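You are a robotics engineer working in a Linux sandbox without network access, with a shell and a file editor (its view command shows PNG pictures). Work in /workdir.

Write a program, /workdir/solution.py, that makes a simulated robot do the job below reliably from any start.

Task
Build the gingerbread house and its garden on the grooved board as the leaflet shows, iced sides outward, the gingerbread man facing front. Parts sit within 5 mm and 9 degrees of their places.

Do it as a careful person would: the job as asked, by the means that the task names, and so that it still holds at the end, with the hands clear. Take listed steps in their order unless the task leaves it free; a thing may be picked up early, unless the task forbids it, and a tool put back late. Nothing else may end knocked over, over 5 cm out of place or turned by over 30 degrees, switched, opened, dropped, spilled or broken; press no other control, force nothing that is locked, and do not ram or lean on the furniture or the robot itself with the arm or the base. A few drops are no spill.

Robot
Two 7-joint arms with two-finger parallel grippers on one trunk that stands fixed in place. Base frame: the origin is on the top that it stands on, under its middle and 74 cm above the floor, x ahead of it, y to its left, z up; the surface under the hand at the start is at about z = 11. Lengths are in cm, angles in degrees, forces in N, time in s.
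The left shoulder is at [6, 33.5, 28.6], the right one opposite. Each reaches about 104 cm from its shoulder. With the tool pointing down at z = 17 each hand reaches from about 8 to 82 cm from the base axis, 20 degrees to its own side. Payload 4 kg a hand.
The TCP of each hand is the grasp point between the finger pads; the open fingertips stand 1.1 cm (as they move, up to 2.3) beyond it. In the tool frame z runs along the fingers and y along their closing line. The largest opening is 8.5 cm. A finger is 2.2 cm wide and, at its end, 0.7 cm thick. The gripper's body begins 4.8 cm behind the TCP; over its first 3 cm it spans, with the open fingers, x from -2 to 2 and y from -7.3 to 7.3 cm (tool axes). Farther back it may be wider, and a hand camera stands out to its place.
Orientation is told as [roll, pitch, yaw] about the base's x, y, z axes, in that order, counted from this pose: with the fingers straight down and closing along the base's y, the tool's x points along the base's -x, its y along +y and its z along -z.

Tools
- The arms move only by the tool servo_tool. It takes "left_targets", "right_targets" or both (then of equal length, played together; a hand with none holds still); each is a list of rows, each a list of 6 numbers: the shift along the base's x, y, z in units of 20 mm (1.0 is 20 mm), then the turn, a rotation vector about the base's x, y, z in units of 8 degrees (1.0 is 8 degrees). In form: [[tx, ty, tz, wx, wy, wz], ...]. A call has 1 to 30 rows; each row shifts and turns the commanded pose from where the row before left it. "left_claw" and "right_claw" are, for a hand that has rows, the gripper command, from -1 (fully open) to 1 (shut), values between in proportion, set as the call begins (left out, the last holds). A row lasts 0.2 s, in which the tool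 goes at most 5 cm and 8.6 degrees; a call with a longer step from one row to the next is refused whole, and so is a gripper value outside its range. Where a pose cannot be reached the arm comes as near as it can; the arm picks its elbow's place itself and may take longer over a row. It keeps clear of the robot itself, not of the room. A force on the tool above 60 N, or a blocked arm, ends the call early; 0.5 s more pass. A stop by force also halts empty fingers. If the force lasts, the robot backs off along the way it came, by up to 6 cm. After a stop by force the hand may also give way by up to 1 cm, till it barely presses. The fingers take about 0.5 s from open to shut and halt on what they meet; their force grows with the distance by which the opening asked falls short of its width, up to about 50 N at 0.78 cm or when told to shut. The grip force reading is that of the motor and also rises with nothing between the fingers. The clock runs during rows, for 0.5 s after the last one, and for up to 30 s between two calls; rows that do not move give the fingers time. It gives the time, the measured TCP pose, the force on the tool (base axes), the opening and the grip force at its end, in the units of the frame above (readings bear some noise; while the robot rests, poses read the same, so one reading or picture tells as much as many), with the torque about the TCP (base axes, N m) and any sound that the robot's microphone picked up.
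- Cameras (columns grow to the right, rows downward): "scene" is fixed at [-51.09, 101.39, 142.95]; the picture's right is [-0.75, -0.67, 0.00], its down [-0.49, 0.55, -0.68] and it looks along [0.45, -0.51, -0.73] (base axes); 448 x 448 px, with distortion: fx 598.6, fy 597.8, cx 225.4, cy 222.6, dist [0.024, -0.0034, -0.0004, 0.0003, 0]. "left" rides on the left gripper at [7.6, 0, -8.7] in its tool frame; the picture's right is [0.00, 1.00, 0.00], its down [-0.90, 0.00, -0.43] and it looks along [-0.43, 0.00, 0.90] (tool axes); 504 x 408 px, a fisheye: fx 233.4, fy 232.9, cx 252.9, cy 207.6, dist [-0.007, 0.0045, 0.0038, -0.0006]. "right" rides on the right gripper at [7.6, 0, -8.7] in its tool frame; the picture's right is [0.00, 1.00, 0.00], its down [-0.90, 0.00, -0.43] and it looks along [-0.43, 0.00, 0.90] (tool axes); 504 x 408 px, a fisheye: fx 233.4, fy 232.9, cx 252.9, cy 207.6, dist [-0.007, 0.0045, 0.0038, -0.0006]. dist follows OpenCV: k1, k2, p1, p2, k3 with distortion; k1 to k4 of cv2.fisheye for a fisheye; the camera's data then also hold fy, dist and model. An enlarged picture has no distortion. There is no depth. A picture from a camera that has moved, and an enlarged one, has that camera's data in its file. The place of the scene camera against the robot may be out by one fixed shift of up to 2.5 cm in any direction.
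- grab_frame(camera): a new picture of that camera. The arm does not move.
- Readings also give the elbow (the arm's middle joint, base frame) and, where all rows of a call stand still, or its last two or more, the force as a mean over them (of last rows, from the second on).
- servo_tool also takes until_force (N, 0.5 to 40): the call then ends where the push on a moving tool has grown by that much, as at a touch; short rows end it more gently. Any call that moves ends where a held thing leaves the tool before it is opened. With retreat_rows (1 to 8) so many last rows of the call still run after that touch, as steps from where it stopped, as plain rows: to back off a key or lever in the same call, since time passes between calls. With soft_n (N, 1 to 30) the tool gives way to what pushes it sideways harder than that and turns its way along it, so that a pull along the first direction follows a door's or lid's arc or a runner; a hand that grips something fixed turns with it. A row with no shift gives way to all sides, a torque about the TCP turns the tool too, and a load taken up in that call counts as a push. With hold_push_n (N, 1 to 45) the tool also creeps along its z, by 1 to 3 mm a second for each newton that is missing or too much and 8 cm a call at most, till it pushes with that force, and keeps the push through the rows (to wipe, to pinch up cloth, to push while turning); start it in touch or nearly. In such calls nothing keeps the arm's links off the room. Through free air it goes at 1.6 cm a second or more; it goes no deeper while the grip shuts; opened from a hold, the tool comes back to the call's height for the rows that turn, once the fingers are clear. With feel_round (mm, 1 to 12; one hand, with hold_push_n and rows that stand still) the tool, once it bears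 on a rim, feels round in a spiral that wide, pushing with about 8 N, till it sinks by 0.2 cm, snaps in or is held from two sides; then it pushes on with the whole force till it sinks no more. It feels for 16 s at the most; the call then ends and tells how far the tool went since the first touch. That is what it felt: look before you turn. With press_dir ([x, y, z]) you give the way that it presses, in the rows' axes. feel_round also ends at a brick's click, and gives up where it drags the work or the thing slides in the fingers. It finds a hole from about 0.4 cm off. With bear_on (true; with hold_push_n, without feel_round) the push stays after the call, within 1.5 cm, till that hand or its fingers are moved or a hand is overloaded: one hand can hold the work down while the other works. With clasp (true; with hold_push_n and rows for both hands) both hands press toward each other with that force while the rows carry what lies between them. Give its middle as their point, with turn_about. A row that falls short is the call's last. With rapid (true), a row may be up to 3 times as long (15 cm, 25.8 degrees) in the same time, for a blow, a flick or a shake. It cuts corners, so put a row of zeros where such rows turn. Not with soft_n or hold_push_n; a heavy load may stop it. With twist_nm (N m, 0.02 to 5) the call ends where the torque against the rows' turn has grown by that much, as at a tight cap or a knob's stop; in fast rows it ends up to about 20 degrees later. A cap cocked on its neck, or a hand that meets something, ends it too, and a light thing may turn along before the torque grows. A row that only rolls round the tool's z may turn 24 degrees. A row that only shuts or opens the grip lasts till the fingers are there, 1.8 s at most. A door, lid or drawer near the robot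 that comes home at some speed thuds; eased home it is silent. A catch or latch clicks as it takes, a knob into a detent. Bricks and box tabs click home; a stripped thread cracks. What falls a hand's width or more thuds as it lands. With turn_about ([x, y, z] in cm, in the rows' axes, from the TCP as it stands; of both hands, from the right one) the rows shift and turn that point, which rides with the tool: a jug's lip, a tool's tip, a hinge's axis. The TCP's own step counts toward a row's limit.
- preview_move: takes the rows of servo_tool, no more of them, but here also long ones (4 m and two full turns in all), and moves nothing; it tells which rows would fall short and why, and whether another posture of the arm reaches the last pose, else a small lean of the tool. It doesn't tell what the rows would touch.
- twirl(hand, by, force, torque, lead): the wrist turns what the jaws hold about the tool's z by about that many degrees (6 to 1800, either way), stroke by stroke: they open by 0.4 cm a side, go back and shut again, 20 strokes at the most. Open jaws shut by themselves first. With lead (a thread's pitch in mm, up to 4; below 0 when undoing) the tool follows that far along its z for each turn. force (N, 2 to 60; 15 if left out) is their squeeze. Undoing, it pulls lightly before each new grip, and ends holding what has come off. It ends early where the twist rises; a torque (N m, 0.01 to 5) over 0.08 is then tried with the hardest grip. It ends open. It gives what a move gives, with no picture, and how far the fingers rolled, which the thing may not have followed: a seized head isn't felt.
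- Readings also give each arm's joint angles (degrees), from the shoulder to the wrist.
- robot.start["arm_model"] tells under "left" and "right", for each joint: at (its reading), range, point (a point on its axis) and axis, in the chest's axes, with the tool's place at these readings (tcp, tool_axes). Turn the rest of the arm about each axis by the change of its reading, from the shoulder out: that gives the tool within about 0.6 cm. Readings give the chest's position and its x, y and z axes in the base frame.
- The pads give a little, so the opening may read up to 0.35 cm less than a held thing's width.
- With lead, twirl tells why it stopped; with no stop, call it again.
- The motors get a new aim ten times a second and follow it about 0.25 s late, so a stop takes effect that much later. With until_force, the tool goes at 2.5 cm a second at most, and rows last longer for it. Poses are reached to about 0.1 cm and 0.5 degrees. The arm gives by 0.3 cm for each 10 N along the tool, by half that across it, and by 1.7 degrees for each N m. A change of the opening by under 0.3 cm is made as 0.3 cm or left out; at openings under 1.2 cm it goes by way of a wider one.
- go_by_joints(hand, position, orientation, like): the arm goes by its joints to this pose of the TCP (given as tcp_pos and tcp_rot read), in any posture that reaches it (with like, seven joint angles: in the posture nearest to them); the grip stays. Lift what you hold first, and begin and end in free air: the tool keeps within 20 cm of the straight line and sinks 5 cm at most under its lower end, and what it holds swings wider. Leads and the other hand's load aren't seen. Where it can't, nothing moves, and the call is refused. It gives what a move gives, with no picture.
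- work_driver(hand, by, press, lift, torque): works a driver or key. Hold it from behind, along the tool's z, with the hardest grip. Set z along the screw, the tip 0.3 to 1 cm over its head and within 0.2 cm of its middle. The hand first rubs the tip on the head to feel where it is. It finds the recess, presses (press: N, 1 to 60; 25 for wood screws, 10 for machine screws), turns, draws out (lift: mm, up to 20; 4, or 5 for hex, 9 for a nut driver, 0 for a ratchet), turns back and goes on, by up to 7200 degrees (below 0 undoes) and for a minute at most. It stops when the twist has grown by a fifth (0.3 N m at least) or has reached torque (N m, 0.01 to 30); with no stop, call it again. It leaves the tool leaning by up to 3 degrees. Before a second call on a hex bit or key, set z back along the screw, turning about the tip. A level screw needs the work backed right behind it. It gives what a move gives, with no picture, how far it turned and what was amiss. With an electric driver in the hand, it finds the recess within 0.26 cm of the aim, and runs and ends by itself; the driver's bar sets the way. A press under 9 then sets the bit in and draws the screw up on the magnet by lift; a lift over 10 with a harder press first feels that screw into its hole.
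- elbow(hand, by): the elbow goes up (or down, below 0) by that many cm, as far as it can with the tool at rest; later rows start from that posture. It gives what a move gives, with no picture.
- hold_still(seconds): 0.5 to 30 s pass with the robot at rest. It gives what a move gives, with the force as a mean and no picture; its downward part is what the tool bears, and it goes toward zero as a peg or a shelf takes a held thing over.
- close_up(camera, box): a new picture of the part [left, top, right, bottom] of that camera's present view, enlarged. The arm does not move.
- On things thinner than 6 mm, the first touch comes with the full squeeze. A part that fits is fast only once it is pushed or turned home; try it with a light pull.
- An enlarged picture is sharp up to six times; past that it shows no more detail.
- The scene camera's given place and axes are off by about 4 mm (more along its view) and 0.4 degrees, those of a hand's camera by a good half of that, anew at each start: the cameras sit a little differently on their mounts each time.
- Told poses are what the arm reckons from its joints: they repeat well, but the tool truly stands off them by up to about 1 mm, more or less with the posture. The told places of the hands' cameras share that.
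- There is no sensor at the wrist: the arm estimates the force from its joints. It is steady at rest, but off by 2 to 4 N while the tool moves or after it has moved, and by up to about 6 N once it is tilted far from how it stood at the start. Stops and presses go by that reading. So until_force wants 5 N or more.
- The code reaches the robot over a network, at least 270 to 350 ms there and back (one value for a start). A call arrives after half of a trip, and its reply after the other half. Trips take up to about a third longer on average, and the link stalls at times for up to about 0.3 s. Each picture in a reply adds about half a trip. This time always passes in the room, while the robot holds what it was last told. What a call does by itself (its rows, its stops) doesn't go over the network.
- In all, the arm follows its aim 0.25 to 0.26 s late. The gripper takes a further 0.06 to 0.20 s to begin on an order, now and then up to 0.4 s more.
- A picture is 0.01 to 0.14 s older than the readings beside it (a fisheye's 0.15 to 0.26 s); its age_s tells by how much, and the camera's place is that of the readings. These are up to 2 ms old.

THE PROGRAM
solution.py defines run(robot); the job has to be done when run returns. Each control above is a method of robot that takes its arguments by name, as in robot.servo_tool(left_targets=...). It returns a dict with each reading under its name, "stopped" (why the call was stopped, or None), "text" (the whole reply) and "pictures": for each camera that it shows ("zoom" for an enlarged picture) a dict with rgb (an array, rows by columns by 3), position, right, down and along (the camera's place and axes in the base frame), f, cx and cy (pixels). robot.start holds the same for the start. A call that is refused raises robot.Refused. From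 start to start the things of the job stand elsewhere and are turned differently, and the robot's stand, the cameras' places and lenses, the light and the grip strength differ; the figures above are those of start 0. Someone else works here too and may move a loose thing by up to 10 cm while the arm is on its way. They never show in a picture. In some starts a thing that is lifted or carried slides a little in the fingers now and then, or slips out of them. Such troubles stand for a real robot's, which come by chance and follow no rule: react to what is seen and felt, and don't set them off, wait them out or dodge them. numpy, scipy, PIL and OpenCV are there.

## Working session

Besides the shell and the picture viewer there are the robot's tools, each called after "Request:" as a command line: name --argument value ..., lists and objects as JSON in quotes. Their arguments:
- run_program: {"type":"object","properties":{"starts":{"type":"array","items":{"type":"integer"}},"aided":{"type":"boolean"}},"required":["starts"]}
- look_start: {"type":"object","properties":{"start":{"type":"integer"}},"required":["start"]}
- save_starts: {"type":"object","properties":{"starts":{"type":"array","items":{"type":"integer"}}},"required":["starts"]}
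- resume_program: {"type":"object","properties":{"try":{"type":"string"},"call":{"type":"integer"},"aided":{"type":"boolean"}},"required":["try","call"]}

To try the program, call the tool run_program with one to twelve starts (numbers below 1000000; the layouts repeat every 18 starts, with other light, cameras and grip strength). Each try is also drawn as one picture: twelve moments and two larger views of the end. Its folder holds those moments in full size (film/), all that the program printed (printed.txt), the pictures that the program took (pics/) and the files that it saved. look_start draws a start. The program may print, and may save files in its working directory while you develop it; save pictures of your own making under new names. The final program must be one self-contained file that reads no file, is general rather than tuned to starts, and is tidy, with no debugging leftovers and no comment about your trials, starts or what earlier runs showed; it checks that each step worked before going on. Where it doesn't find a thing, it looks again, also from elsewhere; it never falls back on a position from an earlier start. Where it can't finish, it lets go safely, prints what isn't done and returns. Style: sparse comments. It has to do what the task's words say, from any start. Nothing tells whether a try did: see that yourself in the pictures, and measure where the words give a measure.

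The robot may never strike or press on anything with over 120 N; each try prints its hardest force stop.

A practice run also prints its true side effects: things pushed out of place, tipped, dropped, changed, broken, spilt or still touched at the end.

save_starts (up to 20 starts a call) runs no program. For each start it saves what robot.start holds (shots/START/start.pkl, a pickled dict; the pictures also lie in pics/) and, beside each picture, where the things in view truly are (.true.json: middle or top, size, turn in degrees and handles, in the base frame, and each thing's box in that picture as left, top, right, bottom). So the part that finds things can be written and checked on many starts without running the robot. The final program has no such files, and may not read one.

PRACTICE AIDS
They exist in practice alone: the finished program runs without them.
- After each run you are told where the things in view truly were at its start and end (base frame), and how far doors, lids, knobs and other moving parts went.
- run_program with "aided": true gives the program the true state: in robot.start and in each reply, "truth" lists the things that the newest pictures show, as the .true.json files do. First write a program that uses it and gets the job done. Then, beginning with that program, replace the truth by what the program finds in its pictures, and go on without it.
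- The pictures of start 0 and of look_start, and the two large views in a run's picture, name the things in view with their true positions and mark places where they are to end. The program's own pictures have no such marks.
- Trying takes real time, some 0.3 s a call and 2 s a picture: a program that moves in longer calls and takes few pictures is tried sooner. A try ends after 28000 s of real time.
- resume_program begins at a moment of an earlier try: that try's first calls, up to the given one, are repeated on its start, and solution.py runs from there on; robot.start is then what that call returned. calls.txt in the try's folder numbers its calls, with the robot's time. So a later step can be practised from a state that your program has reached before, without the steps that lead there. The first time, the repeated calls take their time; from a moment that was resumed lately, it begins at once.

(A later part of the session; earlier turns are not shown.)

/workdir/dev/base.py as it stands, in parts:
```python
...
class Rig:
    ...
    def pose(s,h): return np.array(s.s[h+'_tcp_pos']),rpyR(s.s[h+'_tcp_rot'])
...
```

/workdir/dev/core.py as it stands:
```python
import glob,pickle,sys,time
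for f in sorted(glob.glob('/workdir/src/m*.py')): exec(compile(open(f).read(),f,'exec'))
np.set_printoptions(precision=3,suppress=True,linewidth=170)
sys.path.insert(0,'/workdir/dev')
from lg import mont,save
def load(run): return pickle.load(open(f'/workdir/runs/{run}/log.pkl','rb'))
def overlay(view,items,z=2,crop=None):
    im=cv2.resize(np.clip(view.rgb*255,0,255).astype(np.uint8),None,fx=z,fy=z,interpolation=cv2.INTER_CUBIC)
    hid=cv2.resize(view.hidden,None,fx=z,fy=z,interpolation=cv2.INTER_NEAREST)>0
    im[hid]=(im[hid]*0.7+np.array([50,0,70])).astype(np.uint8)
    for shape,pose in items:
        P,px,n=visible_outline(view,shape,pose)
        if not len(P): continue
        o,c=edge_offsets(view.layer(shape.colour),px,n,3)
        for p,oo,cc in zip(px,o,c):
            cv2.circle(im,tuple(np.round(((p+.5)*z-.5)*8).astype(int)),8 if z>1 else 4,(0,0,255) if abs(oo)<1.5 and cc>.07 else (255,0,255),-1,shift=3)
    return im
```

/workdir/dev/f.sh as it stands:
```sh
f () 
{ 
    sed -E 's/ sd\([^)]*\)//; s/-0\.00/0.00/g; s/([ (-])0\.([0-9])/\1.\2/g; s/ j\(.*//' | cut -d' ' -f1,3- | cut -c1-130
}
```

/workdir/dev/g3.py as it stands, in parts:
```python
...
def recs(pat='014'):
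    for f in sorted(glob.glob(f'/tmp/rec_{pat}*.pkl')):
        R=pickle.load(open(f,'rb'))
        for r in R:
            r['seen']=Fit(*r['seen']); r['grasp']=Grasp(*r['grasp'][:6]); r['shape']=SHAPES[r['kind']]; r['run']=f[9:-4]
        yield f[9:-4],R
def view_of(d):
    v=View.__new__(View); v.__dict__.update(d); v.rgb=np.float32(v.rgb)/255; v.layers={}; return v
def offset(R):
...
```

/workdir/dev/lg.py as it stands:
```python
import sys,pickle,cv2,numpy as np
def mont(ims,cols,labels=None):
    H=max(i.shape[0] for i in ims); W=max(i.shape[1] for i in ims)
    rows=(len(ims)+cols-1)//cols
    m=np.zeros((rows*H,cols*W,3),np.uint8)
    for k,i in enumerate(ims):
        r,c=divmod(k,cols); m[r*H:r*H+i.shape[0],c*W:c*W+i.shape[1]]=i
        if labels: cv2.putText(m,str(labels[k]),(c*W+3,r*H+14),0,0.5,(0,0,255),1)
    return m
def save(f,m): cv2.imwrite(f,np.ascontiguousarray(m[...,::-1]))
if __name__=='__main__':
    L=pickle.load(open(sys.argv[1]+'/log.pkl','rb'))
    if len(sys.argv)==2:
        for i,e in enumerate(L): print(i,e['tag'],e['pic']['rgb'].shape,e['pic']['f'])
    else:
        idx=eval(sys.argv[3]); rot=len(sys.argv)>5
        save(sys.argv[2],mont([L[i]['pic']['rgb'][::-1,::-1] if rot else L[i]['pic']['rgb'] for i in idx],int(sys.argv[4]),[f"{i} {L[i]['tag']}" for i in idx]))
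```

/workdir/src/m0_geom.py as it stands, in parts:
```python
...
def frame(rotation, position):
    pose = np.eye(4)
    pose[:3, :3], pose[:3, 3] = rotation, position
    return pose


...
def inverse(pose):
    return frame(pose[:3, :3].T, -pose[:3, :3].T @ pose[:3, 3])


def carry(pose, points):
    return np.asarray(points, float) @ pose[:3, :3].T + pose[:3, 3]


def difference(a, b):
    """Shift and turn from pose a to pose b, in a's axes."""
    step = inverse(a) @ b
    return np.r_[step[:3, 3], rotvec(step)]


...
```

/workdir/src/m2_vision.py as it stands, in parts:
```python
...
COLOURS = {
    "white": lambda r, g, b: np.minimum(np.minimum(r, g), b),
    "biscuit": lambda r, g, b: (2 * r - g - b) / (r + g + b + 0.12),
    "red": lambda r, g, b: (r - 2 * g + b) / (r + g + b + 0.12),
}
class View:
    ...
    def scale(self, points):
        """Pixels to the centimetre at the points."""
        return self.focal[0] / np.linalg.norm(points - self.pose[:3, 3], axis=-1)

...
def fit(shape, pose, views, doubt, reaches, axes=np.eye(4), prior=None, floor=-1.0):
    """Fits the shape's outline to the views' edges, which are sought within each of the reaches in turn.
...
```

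```bash
cd /workdir; cat > dev/y3.py <<'E'
from g3 import *
import core
from collections import defaultdict
from multiprocessing import Pool
def closed(v,shape,pose,cm):
    v=view_of(v)
    if cm and shape.colour=='biscuit':
        k=int(cm*v.scale(carry(pose,shape.middle))/2+.5)*2+1
        raw=COLOURS['biscuit'](*cv2.split(cv2.GaussianBlur(v.rgb,(0,0),0.8)))
        v.layers['biscuit']=cv2.morphologyEx(raw,cv2.MORPH_CLOSE,cv2.getStructuringElement(cv2.MORPH_ELLIPSE,(k,k)))
    return v
def job(a):
    run,cm=a; R=next(recs(run+'.'[:0]))[1] if False else [x for n,x in recs(run) if n==run][0]; o=offset(R); out=[]; held=None
    for r in R:
        sh,g=r['shape'],r['grasp']
        if r['tag']=='inspect':
            vs=[closed(v,sh,r['ref'],cm) for v in r['views']]
            s=fit(sh,r['ref'] if r['kind']=='roof' else r['seen'].pose,vs,g.play*[1,1,1,1,3,1],[0.9,0.6,0.35,0.2,0.12],g.pose,r['ref']); held=inverse(r['tool'])@s.pose; s0=s; d0=difference(r['ref'],s.pose)
        elif r['tag']=='hover' and held is not None:
            ref=r['tool']@held; held=None; vs=[closed(v,sh,ref,cm) for v in r['views']]
            s=fit(sh,ref,vs,np.minimum(g.play,[0.12,0.08,0.12,0.5,0.3,0.5]),[0.4,0.25,0.15,0.1],frame(g.pose[:3,:3],sh.middle))
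            l=fit(sh,ref,vs,g.play,[0.6,0.35,0.2,0.12],g.pose)
            f=lambda pose:r['target'][:3,:3].T@(r['truth']-carry(pose,sh.middle)-o)*100 if r['truth'] is not None else np.full(3,np.nan)
            out.append((r['kind'],np.r_[f(ref),f(s.pose),f(l.pose),s0.share*100,s.share*100,l.share*100,np.degrees(d0[3:])*10],run,r['call']))
    return out
if __name__=='__main__':
  runs=[f[9:-4] for f in sorted(glob.glob('/tmp/rec_014*.pkl'))]
  for cm in eval(sys.argv[1]):
    with Pool(2) as p: res=sum(p.map(job,[(r,cm) for r in runs],1),[])
    pickle.dump(res,open(f'/tmp/y3_{cm}.pkl','wb')); D=defaultdict(list); print('closing',cm)
    for k,v,*_ in res: D[k].append(v)
    I=lambda x:' '.join(f'{a:3.0f}' for a in x)
    for k,v in D.items():
        v=np.array(v); m,s=np.nanmean(v,0),np.nanstd(v,0); print(f'{k[:9]:9s} n{len(v):2d} st',I(m[:3]),'/',I(s[:3]),'|hov',I(m[3:6]),'/',I(s[3:6]),'|loose',I(s[6:9]),'|share',I(m[9:12]),'|rot',I(np.sqrt((v[:,12:]**2).mean(0))))
E
python3 -W ignore dev/y3.py "[0,0.35,0.5]"
```

```text
closing 0
plain gab n20 st  -9   1   8 /   8   7   4 |hov  -2   1   5 /   9   6   6 |loose  10   5   8 |share  77  74  82 |rot   1   6   0
wall      n31 st  -4   4  11 /   8   6   4 |hov  -2   3  -9 /   8   5   5 |loose   7   5   6 |share  74  72  74 |rot   1   3   1
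doorway g n11 st  -8   0   3 /   6   3   4 |hov  -5  -2  -0 /   7   3   5 |loose  22   3  22 |share  83  72  77 |rot   1   7   1
door      n13 st -12  -2  -2 /   4   4   5 |hov   0   2  -8 /   6   4   3 |loose   7   4   3 |share  85  90  91 |rot   0  13   0
roof      n15 st -16   2  16 /  19   6   7 |hov -16   2  18 /  24   5   7 |loose  26  12   9 |share  60  58  72 |rot   8  29   8
chimney   n 3 st nan nan nan / nan nan nan |hov nan nan nan / nan nan nan |loose nan nan nan |share  61  66  86 |rot   3   7   2
lower tre n10 st  -3  -4   3 /  14   2   5 |hov  -2  -4   0 /  10   2   5 |loose  13   2   8 |share  91  79  88 |rot   0   6   0
upper tre n 6 st   9   1  -5 /   7   5   4 |hov   4   1  -7 /   6   7   3 |loose   7   7   3 |share  86  75  78 |rot   0   4   0
man       n 4 st  10   7  -8 /   3   5   3 |hov  11   3 -10 /   4   4   5 |loose   4   3   4 |share  65  69  74 |rot   4   6   1
fence     n 7 st   8   1   3 /  10   9   4 |hov   2   3  -1 /  10   6   5 |loose  15   5  11 |share  81  82  95 |rot   0  30   0
post      n 6 st  -7   0   1 /   5   7   5 |hov  -3   1  -1 /   5   6   5 |loose   8  11  13 |share  84  49  58 |rot   5   3   5
closing 0.35
plain gab n20 st  -9   1   9 /   8   7   4 |hov  -2   1   5 /   9   6   7 |loose  10   5   8 |share  76  73  82 |rot   1   5   1
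wall      n31 st  -4   4  11 /   8   6   4 |hov  -2   3  -9 /   8   5   5 |loose   7   5   5 |share  72  71  74 |rot   1   3   1
doorway g n11 st  -8   0   3 /   6   3   4 |hov  -6  -2  -0 /  10   4   6 |loose  31   4  23 |share  81  68  74 |rot   1   7   0
door      n13 st -12  -2  -2 /   4   4   5 |hov  -0   2  -8 /   7   4   3 |loose   9   4   3 |share  84  85  87 |rot   0  13   0
roof      n15 st -15   3   9 /  24   6  10 |hov -16   3  16 /  27   4   5 |loose  27   8   8 |share  59  55  68 |rot   9  23   7
chimney   n 3 st nan nan nan / nan nan nan |hov nan nan nan / nan nan nan |loose nan nan nan |share  59  63  79 |rot   3   7   3
lower tre n10 st  -3  -4   4 /  14   2   5 |hov  -1  -4   0 /  10   2   6 |loose  14   2   9 |share  88  77  84 |rot   0   6   0
upper tre n 6 st  10   1  -3 /   7   5   4 |hov   4   0  -5 /   6   7   4 |loose   7   7   5 |share  83  67  70 |rot   0   4   0
man       n 4 st  10   7  -9 /   3   5   4 |hov  11   3 -11 /   4   4   5 |loose   4   3   4 |share  64  70  75 |rot   6   6   1
fence     n 7 st   8   2   4 /   9   9   3 |hov   3   3  -0 /  10   6   2 |loose  16   5  11 |share  78  82  96 |rot   0  29   0
post      n 6 st  -7   0   1 /   5   7   5 |hov  -3   1  -1 /   5   6   5 |loose   8  11  13 |share  84  49  58 |rot   5   3   5
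closing 0.5
plain gab n20 st  -9   1   9 /   8   7   4 |hov  -2   1   5 /   9   6   6 |loose  10   5   9 |share  76  72  79 |rot   0   5   1
wall      n31 st  -4   4  12 /   8   6   4 |hov  -2   3  -9 /   8   6   5 |loose   7   5   5 |share  72  72  74 |rot   1   3   1
doorway g n11 st  -8   0   3 /   6   3   4 |hov  -7  -2   1 /  10   4   5 |loose  30   3  22 |share  80  66  72 |rot   1   7   0
door      n13 st -12  -2  -2 /   4   4   5 |hov   0   2  -8 /   7   4   3 |loose  10   4   3 |share  81  82  84 |rot   0  14   0
roof      n15 st -15   3   9 /  24   6  10 |hov -16   3  16 /  27   4   5 |loose  28   6   8 |share  59  55  66 |rot   9  23   8
chimney   n 3 st nan nan nan / nan nan nan |hov nan nan nan / nan nan nan |loose nan nan nan |share  58  58  79 |rot   4   5   4
lower tre n10 st  -3  -4   4 /  14   2   5 |hov  -2  -4   1 /  10   2   6 |loose  14   2   9 |share  84  77  84 |rot   0   6   0
upper tre n 6 st   9   1  -3 /   7   5   5 |hov   4   0  -5 /   6   7   3 |loose   7   7   5 |share  80  63  67 |rot   0   4   0
man       n 4 st  10   7  -9 /   4   5   4 |hov  11   4 -10 /   4   4   6 |loose   6   3   5 |share  64  69  74 |rot   7   6   1
fence     n 7 st   8   2   4 /   9   9   3 |hov   3   3   0 /  10   6   2 |loose  16   5   7 |share  75  82  95 |rot   0  29   0
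post      n 6 st  -7   0   1 /   5   7   5 |hov  -3   1  -1 /   5   6   5 |loose   8  11  13 |share  84  49  58 |rot   5   3   5
```

```bash
cd /workdir; source dev/f.sh; grep -v register runs/014_start17/notes.txt | f | sed -n 1,32p | grep -v steer; python3 - <<'E'
import pickle,numpy as np
for k,v,run,call in pickle.load(open('/tmp/y3_0.pkl','rb')):
    if k=='roof' or (k=='doorway gable' and abs(v[6])>20): print(k,run,call,np.round(v))
E
```

```text
11 plan == plain gable right g(.0 -.0 11.7) z(.00 .00 -1.00) at (39 -21) to (.0 10.1)
13 again (.02 -.02 .00)(.0 .0 -.2) T plain gab(.11 -.08 .02) y-0 t0
15 sighted 162/175
15 near (.00 .04 .00)(-.0 .0 .0) T plain gab(.11 -.12 .03) y-0 t0
17 grip .67 2.9N F(-.1 .2 1.8) 
22 inspect 159/177 (.00 .05 -.16)(-.0 .4 .1) T plain gab(-.03 -.10 .02) y-0 t0 g0.67/2.9
23 inject [ 0.  -.3  0. ]
25 hover 180/219 (-.08 -.06 .04)(-.2 -.1 .1) T plain gab(.02 -.06 .05) y0 t0 g0.67/2.8 L179
29 probe 127/173 (-.02 .04 .09)(-.0 .1 -.0) T plain gab(.12 -.02 .12) y-0 t0 g0.67/3.3 RISE .10 dF 5.5
30 trouble it does not go in
33 inspect 130/183 (-.01 .08 -.11)(.0 .3 .0) T plain gab(.03 -.09 .02) y-0 t0 g0.67/3.1
36 hover 167/221 (-.06 -.06 .09)(-.2 .0 .2) T plain gab(.13 -.01 .01) y0 t1 g0.67/3.2 L187
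40 probe 107/158 (-.11 .01 .19)(-.0 .3 -.0) T plain gab(.05 .01 .14) y0 t1 g0.67/4.3 RISE .23 dF 5.2
41 trouble it does not go in
44 inspect 127/181 (-.08 .07 .14)(.0 .7 .0) T plain gab(-.01 -.10 .06) y-0 t1 g0.67/2.7
47 hover 116/214 (-.03 -.01 .08)(-.1 -.1 .1) T plain gab(.16 .02 .05) y-0 t0 g0.67/2.5 L167
48 trouble it has shifted in the fingers
51 inspect 119/174 (-.10 .07 .13)(.0 .8 .0) T plain gab(.02 -.07 .03) y-0 t1 g0.67/3.1
54 hover 105/214 (-.03 -.04 .06)(-.1 -.1 .1) T plain gab(.05 -.03 .06) y0 t1 g0.67/2.8 L167
55 trouble it has shifted in the fingers
58 inspect 121/177 (-.08 .07 .13)(.0 .8 .0) T plain gab(.00 -.03 -.03) y-0 t1 g0.67/3.2
61 hover 115/216 (-.03 -.03 .07)(-.1 -.0 .1) T plain gab(.15 .01 .08) y0 t1 g0.67/2.8 L161
62 trouble it has shifted in the fingers
65 inspect 121/180 (-.09 .07 .13)(.0 .7 .0) T plain gab(.04 .00 .01) y-0 t1 g0.67/2.6
68 hover 129/219 (-.02 -.04 .05)(-.1 -.0 .2) T plain gab(.17 .03 .01) y-0 t0 g0.67/3.5 L178
69 trouble it has shifted in the fingers
72 inspect 124/177 (-.04 .07 .14)(-.0 .8 .0) T plain gab(.02 -.10 .04) y-0 t1 g0.67/2.6
75 hover 118/220 (-.07 -.02 .07)(-.1 -.1 .1) T plain gab(.07 .00 .01) y-0 t1 g0.67/3.2 L151
doorway gable 014_start0 92 [ -2.   3.   6.  -4.  -4.  -2. -32.  -3. -29.  89.  77.  75.   1.   0.
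  -0.]
roof 014_start0 142 [-10.   1.  10.  -5.  12.  16.  -5.  12.  16.  76.  79.  80.  -2.   7.
  -2.]
roof 014_start0 163 [-18.   1.  22. -14.   1.  14. -35.  14.   6.  66.  74.  75.   5.  39.
   5.]
roof 014_start1 165 [-45.  -7.  28. -55.  -0.  17. -58.   1.  17.  61.  82.  83.   4.  27.
  10.]
roof 014_start11 190 [ 13.  -1.  12.  14.  -3.  19.   8. -22.  35.  61.  56.  73.  -2.  54.
   3.]
roof 014_start11 211 [ nan  nan  nan  nan  nan  nan  nan  nan  nan  48.  30.  61. -16. -17.
   7.]
doorway gable 014_start12 103 [ -6.  -1.  -4. -15.  -6. -11. -32.  -2. -60.  78.  62.  67.   0.   2.
   0.]
roof 014_start12 189 [ nan  nan  nan  nan  nan  nan  nan  nan  nan  54.  45.  78.   2.  31.
 -15.]
roof 014_start12 196 [nan nan nan nan nan nan nan nan nan 46. 40. 69. 14. 32. -4.]
roof 014_start12 203 [nan nan nan nan nan nan nan nan nan 46. 42. 71. 13. 32. -6.]
roof 014_start12 210 [nan nan nan nan nan nan nan nan nan 45. 74. 70. 14. 31. -4.]
doorway gable 014_start16 92 [-12.   1.   2. -15.   2.  -2. -39.   3.  -6.  79.  59.  77.   1.  -2.
  -1.]
roof 014_start16 147 [nan nan nan nan nan nan nan nan nan 62. 67. 68. -0. 16. -9.]
doorway gable 014_start17 167 [-9.  3.  1. -5. -1.  4. 34.  1. 30. 85. 65. 79. -0. -1.  1.]
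roof 014_start17 231 [nan nan nan nan nan nan nan nan nan 66. 81. 81. -0. -9. -2.]
roof 014_start17 251 [ -1.   2.  12.   2.   2.  31.  11.   3.  12.  68.  50.  90.   0. -39.
   0.]
roof 014_start3 165 [-33.  13.   9. -38.  -0.   9. -43.  -5.   9.  62.  69.  74.   6.  22.
  10.]
roof 014_start3 186 [ nan  nan  nan  nan  nan  nan  nan  nan  nan  64.  41.  56.  -1. -24.
  12.]
roof 014_start3 193 [ nan  nan  nan  nan  nan  nan  nan  nan  nan  66.  41.  52.   6. -22.
  14.]
```

```bash
cd /workdir; cat > dev/y4.py <<'E'
from g3 import *
for run,R in recs('014'):
    o=offset(R); last=None
    for r in R:
        sh,g=r['shape'],r['grasp']
        if r['kind'] in('roof','chimney') and r['tag']=='inspect' and (last is None or not np.allclose(last,r['target'])):
            last=r['target']; vs=[view_of(v) for v in r['views']]; out=[]
            for d,re in ((g.play*[1,1,1,1,3,1],[0.9,0.6,0.35,0.2,0.12]),([.3,.08,.2,.1,.1,1],[0.6,0.35,0.2,0.12]),(g.play*[1,1,1,1,3,1],[0.25,0.15,0.1])):
                s=fit(sh,r['ref'],vs,d,re,g.pose); e=difference(r['ref'],s.pose); out.append(f"{s.found:3d} {(e[:3]*100).round().astype(int)}{np.degrees(e[3:]).round(1)}")
            t=(r['ref'][:3,:3].T@(r['truth']-carry(r['ref'],sh.middle)-o)*100).round() if r['truth'] is not None else ''
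            print(run[9:],r['kind'][0],*out,t,sep=' |')
E
python3 dev/y4.py
```

```text
0 |r |209 [13  0  4][-0.2  0.7 -0.2] |191 [12 -1  4][-0.   0.  -0.3] |209 [12  0  4][-0.2  0.5 -0.3] |
0 |r |191 [-5 -9 -7][0.5 3.9 0.5] |199 [  7 -17   8][-0.1  0.1 -0.1] |192 [  6 -11   8][-0.   1.  -0.1] |[ -0. -12.  18.]
0 |c | 39 [-6  6  9][ 0.4 -0.3  0. ] | 41 [-7  4  9][ 0.  -0.   0.1] | 39 [-6  6  9][ 0.4 -0.3  0. ] |
1 |r |172 [32 -3 -6][0.4 2.7 1. ] |116 [42 -5 -9][ 0. -0. -0.] |121 [-8 -4 -9][-0.2  0.6 -0.2] |[ 4. -5. 21.]
11 |r |177 [-26 -16  10][-0.2  5.4  0.3] |115 [ 24 -12 -10][-0.1  0.2 -1. ] |117 [ -7 -16   0][-0.9  0.2 -1.3] |[  6. -16.  22.]
11 |r |142 [ 4 -6  9][-1.6 -1.7  0.7] |112 [ 1 25  3][-0.2 -0.2  0.9] |133 [ 4 -6  9][-1.6 -1.6  0.7] |
11 |c | 51 [-29   3   4][ 0.3  1.2 -0.4] | 54 [-24   1   1][-0.3  0.  -0.5] | 51 [-27   4   1][ 0.5  1.  -0.6] |
12 |r |155 [-17   6  25][ 0.2  3.1 -1.5] |109 [ -1 -18   4][0.3 0.3 1. ] |149 [ 4 13  6][1.7 2.3 0.3] |
16 |r |182 [37 15  1][-0.   1.6 -0.9] |122 [ 1 19  0][ 0.  -0.  -0.1] |124 [-6 14  9][0.8 0.9 1. ] |
17 |r |160 [-13   3  -5][-0.  -0.9 -0.2] |159 [-13   1  -4][ 0.  -0.1 -0.2] |159 [-13   3  -5][ 0.  -0.8 -0.2] |
17 |r |159 [ 12 -14   5][ 0.  -3.9  0. ] |155 [ -7 -11  14][ 0.  -0.1  0.4] |189 [ -8 -12  13][ 0.  -1.3  0.1] |[-4. -0. 28.]
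3 |r |170 [28  2 11][0.6 2.2 1. ] |112 [16  3 -1][ 0.  -0.   1.2] |114 [-4  4  7][-0.   0.5  0. ] |[-5. 15. 29.]
3 |r |191 [ -6 -22 -17][-0.1 -2.4  1.2] |170 [ -9 -11  -5][ 0.2 -0.4  0.9] |165 [-8  1 -6][-0.2 -1.3  1.1] |
3 |c | 59 [ 3 -2  0][-0.2  0.1  0.1] | 57 [2 0 0][0.  0.  0.4] | 57 [ 3 -1  0][-0.1  0.1  0.1] |
9 |r |148 [ 35 -33 -11][ 0.2  4.3 -0.2] |169 [ 46 -29  15][-0.   0.1 -0.2] |117 [ 19  12 -23][-0.2 -1.5 -1.2] |[ 21. -23.  24.]
```

```bash
cd /workdir; cat runs/014_*/notes.txt | grep register | awk '{split($5,a,"/"); s=a[1]/(a[2]+1e-9); n++; if (a[1]<=40||s<=0.5) {b++; print}} END{print n,b}' | cut -c1-80 | tail -12; cat runs/014_*/notes.txt | grep -E "again|near" | awk '{gsub(/[()]/," "); if ($4*$4+$5*$5>1) print}' | cut -c1-110 | head; grep -h "side effects" -r runs/014_*/*.txt | head -3; ls runs/014_start0
```

```text
453 730s register left 36/38 (-0.06 -0.04 0.01)(0.0 0.0 -0.1)
458 735s register left 28/29 (-0.04 -0.03 0.00)(0.0 0.0 -0.0)
463 740s register left 37/37 (-0.09 -0.06 -0.03)(0.0 -0.0 -0.1)
520 3
calls.txt
film
film.png
log.pkl
notes.txt
pics
printed.txt
solution.py
```

```bash
cd /workdir; cat dev/e1.py; head -c 1500 runs/016_start1/printed.txt
```

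```text
def _exp(robot):
    b = Builder(robot); b.get_ready(); b.survey(); rig, scene = b.rig, b.scene
    rng = np.random.default_rng(int(robot.start['left_tcp_pos'][0] * 100))
    for kind, asks, n in [('roof', [1.89, 1.92, 2.0, 1.98], 8)] * 2 + [('chimney', [2.70, 2.68, 2.66], 8), ('post', [1.55, 1.53, 1.51], 8)]:
        chosen = b.planner.plan(kind, rig.joints)
        if chosen is None: continue
        plan, (there, _, rest) = chosen; hand, part, grasp = plan[:3]
        if kind == 'chimney' and grasp.width > 3: asks = [a + 1.2 for a in asks]
        b.travel(hand, Route(there.poses[:there.over], there.over, there.trail[:there.over + 1]), rest, {hand: 0.0, OTHER[hand]: WIDEST})
        scene.find_again(part, rig.look(hand), near=False)
        tool = part.pose @ grasp.pose; out = [f"l{np.degrees(np.arccos(-tool[2,2])):.0f} {kind}"]; wide = grasp.wide
        order = (asks[:2] * 2 + asks[2:3] * 3 + asks[3:] * 2) if kind == 'roof' else np.repeat(asks, 3)
        for ask in order:
            rig.move({hand: paced([rig.aims[hand], backed(tool)], .8)})
            rig.move({}, {hand: 0.0}, rest=1)
            rig.move({}, {hand: wide}, rest=1)
            rig.move({hand: paced([rig.aims[hand], tool @ shift(y=rng.uniform(-.1, .1))], .5)})
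            t = _log[-1][2]['time_s']; rig.move({}, {hand: ask}, rest=2)
            s = f"{ask:.2f}:{rig.opening[hand]:.2f}/{rig.squeeze[hand]:.1f}" + (f"/t{_log[-1][2]['time_s']-t:.1f}" if _log[-1][2]['time_s']-t > 1.85 else '') + ('L' if rig.stopped else '')
            out.append(s); bad = rig.stopped or rig.squeeze[hand] > 20
            rig.move({}, {hand: wide}, rest=1)
            if bad: break
        rig.move({hand: paced([rig.aims[hand], backed(tool), shift(z=8) @ backed(tool)], .8)})
        _notes.append(' '.join(out)); part.kind = 'x'
_run = _exp
placed 0
```

```bash
cd /workdir; wc -l src/*; mkdir -p dev/old014; cp -n src/* dev/old014/; cat runs/016_*/notes.txt | grep -E "roof|chimney|post" | cut -c1-210 | head -12
```

```text
  115 src/m0_geom.py
  228 src/m1_shapes.py
  198 src/m2_vision.py
  182 src/m3_arm.py
  121 src/m4_scene.py
  306 src/m5_plan.py
  329 src/m6_job.py
 1479 total
l12 roof 1.89:2.07/7.0 1.92:2.07/6.8 1.89:2.07/6.9 1.92:2.07/7.2 2.00:2.12/3.6 2.00:2.12/3.8 2.00:2.12/3.7 1.98:2.12/4.4 1.98:2.12/3.7
l27 roof 1.89:2.05/6.8 1.92:2.05/6.4 1.89:2.05/7.0 1.92:2.05/6.4 2.00:2.07/3.2 2.00:2.07/3.9 2.00:2.07/3.3 1.98:2.07/3.8 1.98:2.07/3.2
l15 chimney 3.90:4.00/3.3 3.90:3.96/3.1 3.90:3.96/3.2 3.88:3.96/4.5 3.88:3.96/4.8 3.88:3.96/3.5 3.86:3.96/2.4 3.86:3.96/4.5 3.86:3.96/2.4
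l0 post 1.55:1.63/1.2 1.55:1.63/1.4 1.55:1.63/1.2 1.53:1.63/4.4 1.53:1.63/4.3 1.53:1.63/4.6 1.51:1.63/4.9 1.51:1.63/4.3 1.51:1.63/4.4
l12 roof 1.89:2.06/6.4 1.92:2.06/6.6 1.89:2.06/6.6 1.92:2.06/6.3 2.00:2.06/3.6 2.00:2.06/3.5 2.00:2.06/4.0 1.98:2.06/4.0 1.98:2.06/4.1
l27 roof 1.89:2.03/6.1 1.92:2.03/5.6 1.89:2.03/6.1 1.92:2.03/5.8 2.00:2.06/3.6 2.00:2.06/2.8 2.00:2.06/3.0 1.98:2.06/2.8 1.98:2.06/2.9
l0 chimney 2.70:2.76/0.3 2.70:2.76/3.9 2.70:2.76/0.9 2.68:2.76/2.8 2.68:2.76/4.4 2.68:2.76/4.3 2.66:2.76/4.0 2.66:2.76/4.9 2.66:2.76/4.4
l0 post 1.55:1.65/1.2 1.55:1.65/1.3 1.55:1.65/1.2 1.53:1.65/4.3 1.53:1.65/4.4 1.53:1.65/5.2 1.51:1.65/4.3 1.51:1.65/4.9 1.51:1.65/4.6
l12 roof 1.89:2.03/7.1/t2.0 1.92:2.09/6.9 1.89:1.87/0.9/t2.5 1.92:1.93/1.6 2.00:2.00/0.1 2.00:2.00/0.2 2.00:2.00/0.0 1.98:2.00/0.0 1.98:2.00/0.4
l27 roof 1.89:2.03/9.2/t2.4 1.92:2.03/5.8 1.89:2.68/0.1/t2.1 1.92:1.87/0.0 2.00:2.00/0.2 2.00:2.00/0.1 2.00:2.00/0.1 1.98:2.00/0.0 1.98:2.00/0.2/t1.9
l0 chimney 2.70:2.75/0.7 2.70:2.75/2.3 2.70:2.75/1.0 2.68:2.75/5.0 2.68:2.75/4.3 2.68:2.75/2.4 2.66:2.75/5.1 2.66:2.75/5.1 2.66:2.75/4.8
l0 post 1.55:1.64/1.5 1.55:1.64/1.5 1.55:1.64/1.0 1.53:1.64/5.3 1.53:1.64/5.5 1.53:1.48/0.1 1.51:1.48/0.1 1.51:1.48/0.1 1.51:1.48/0.0
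```

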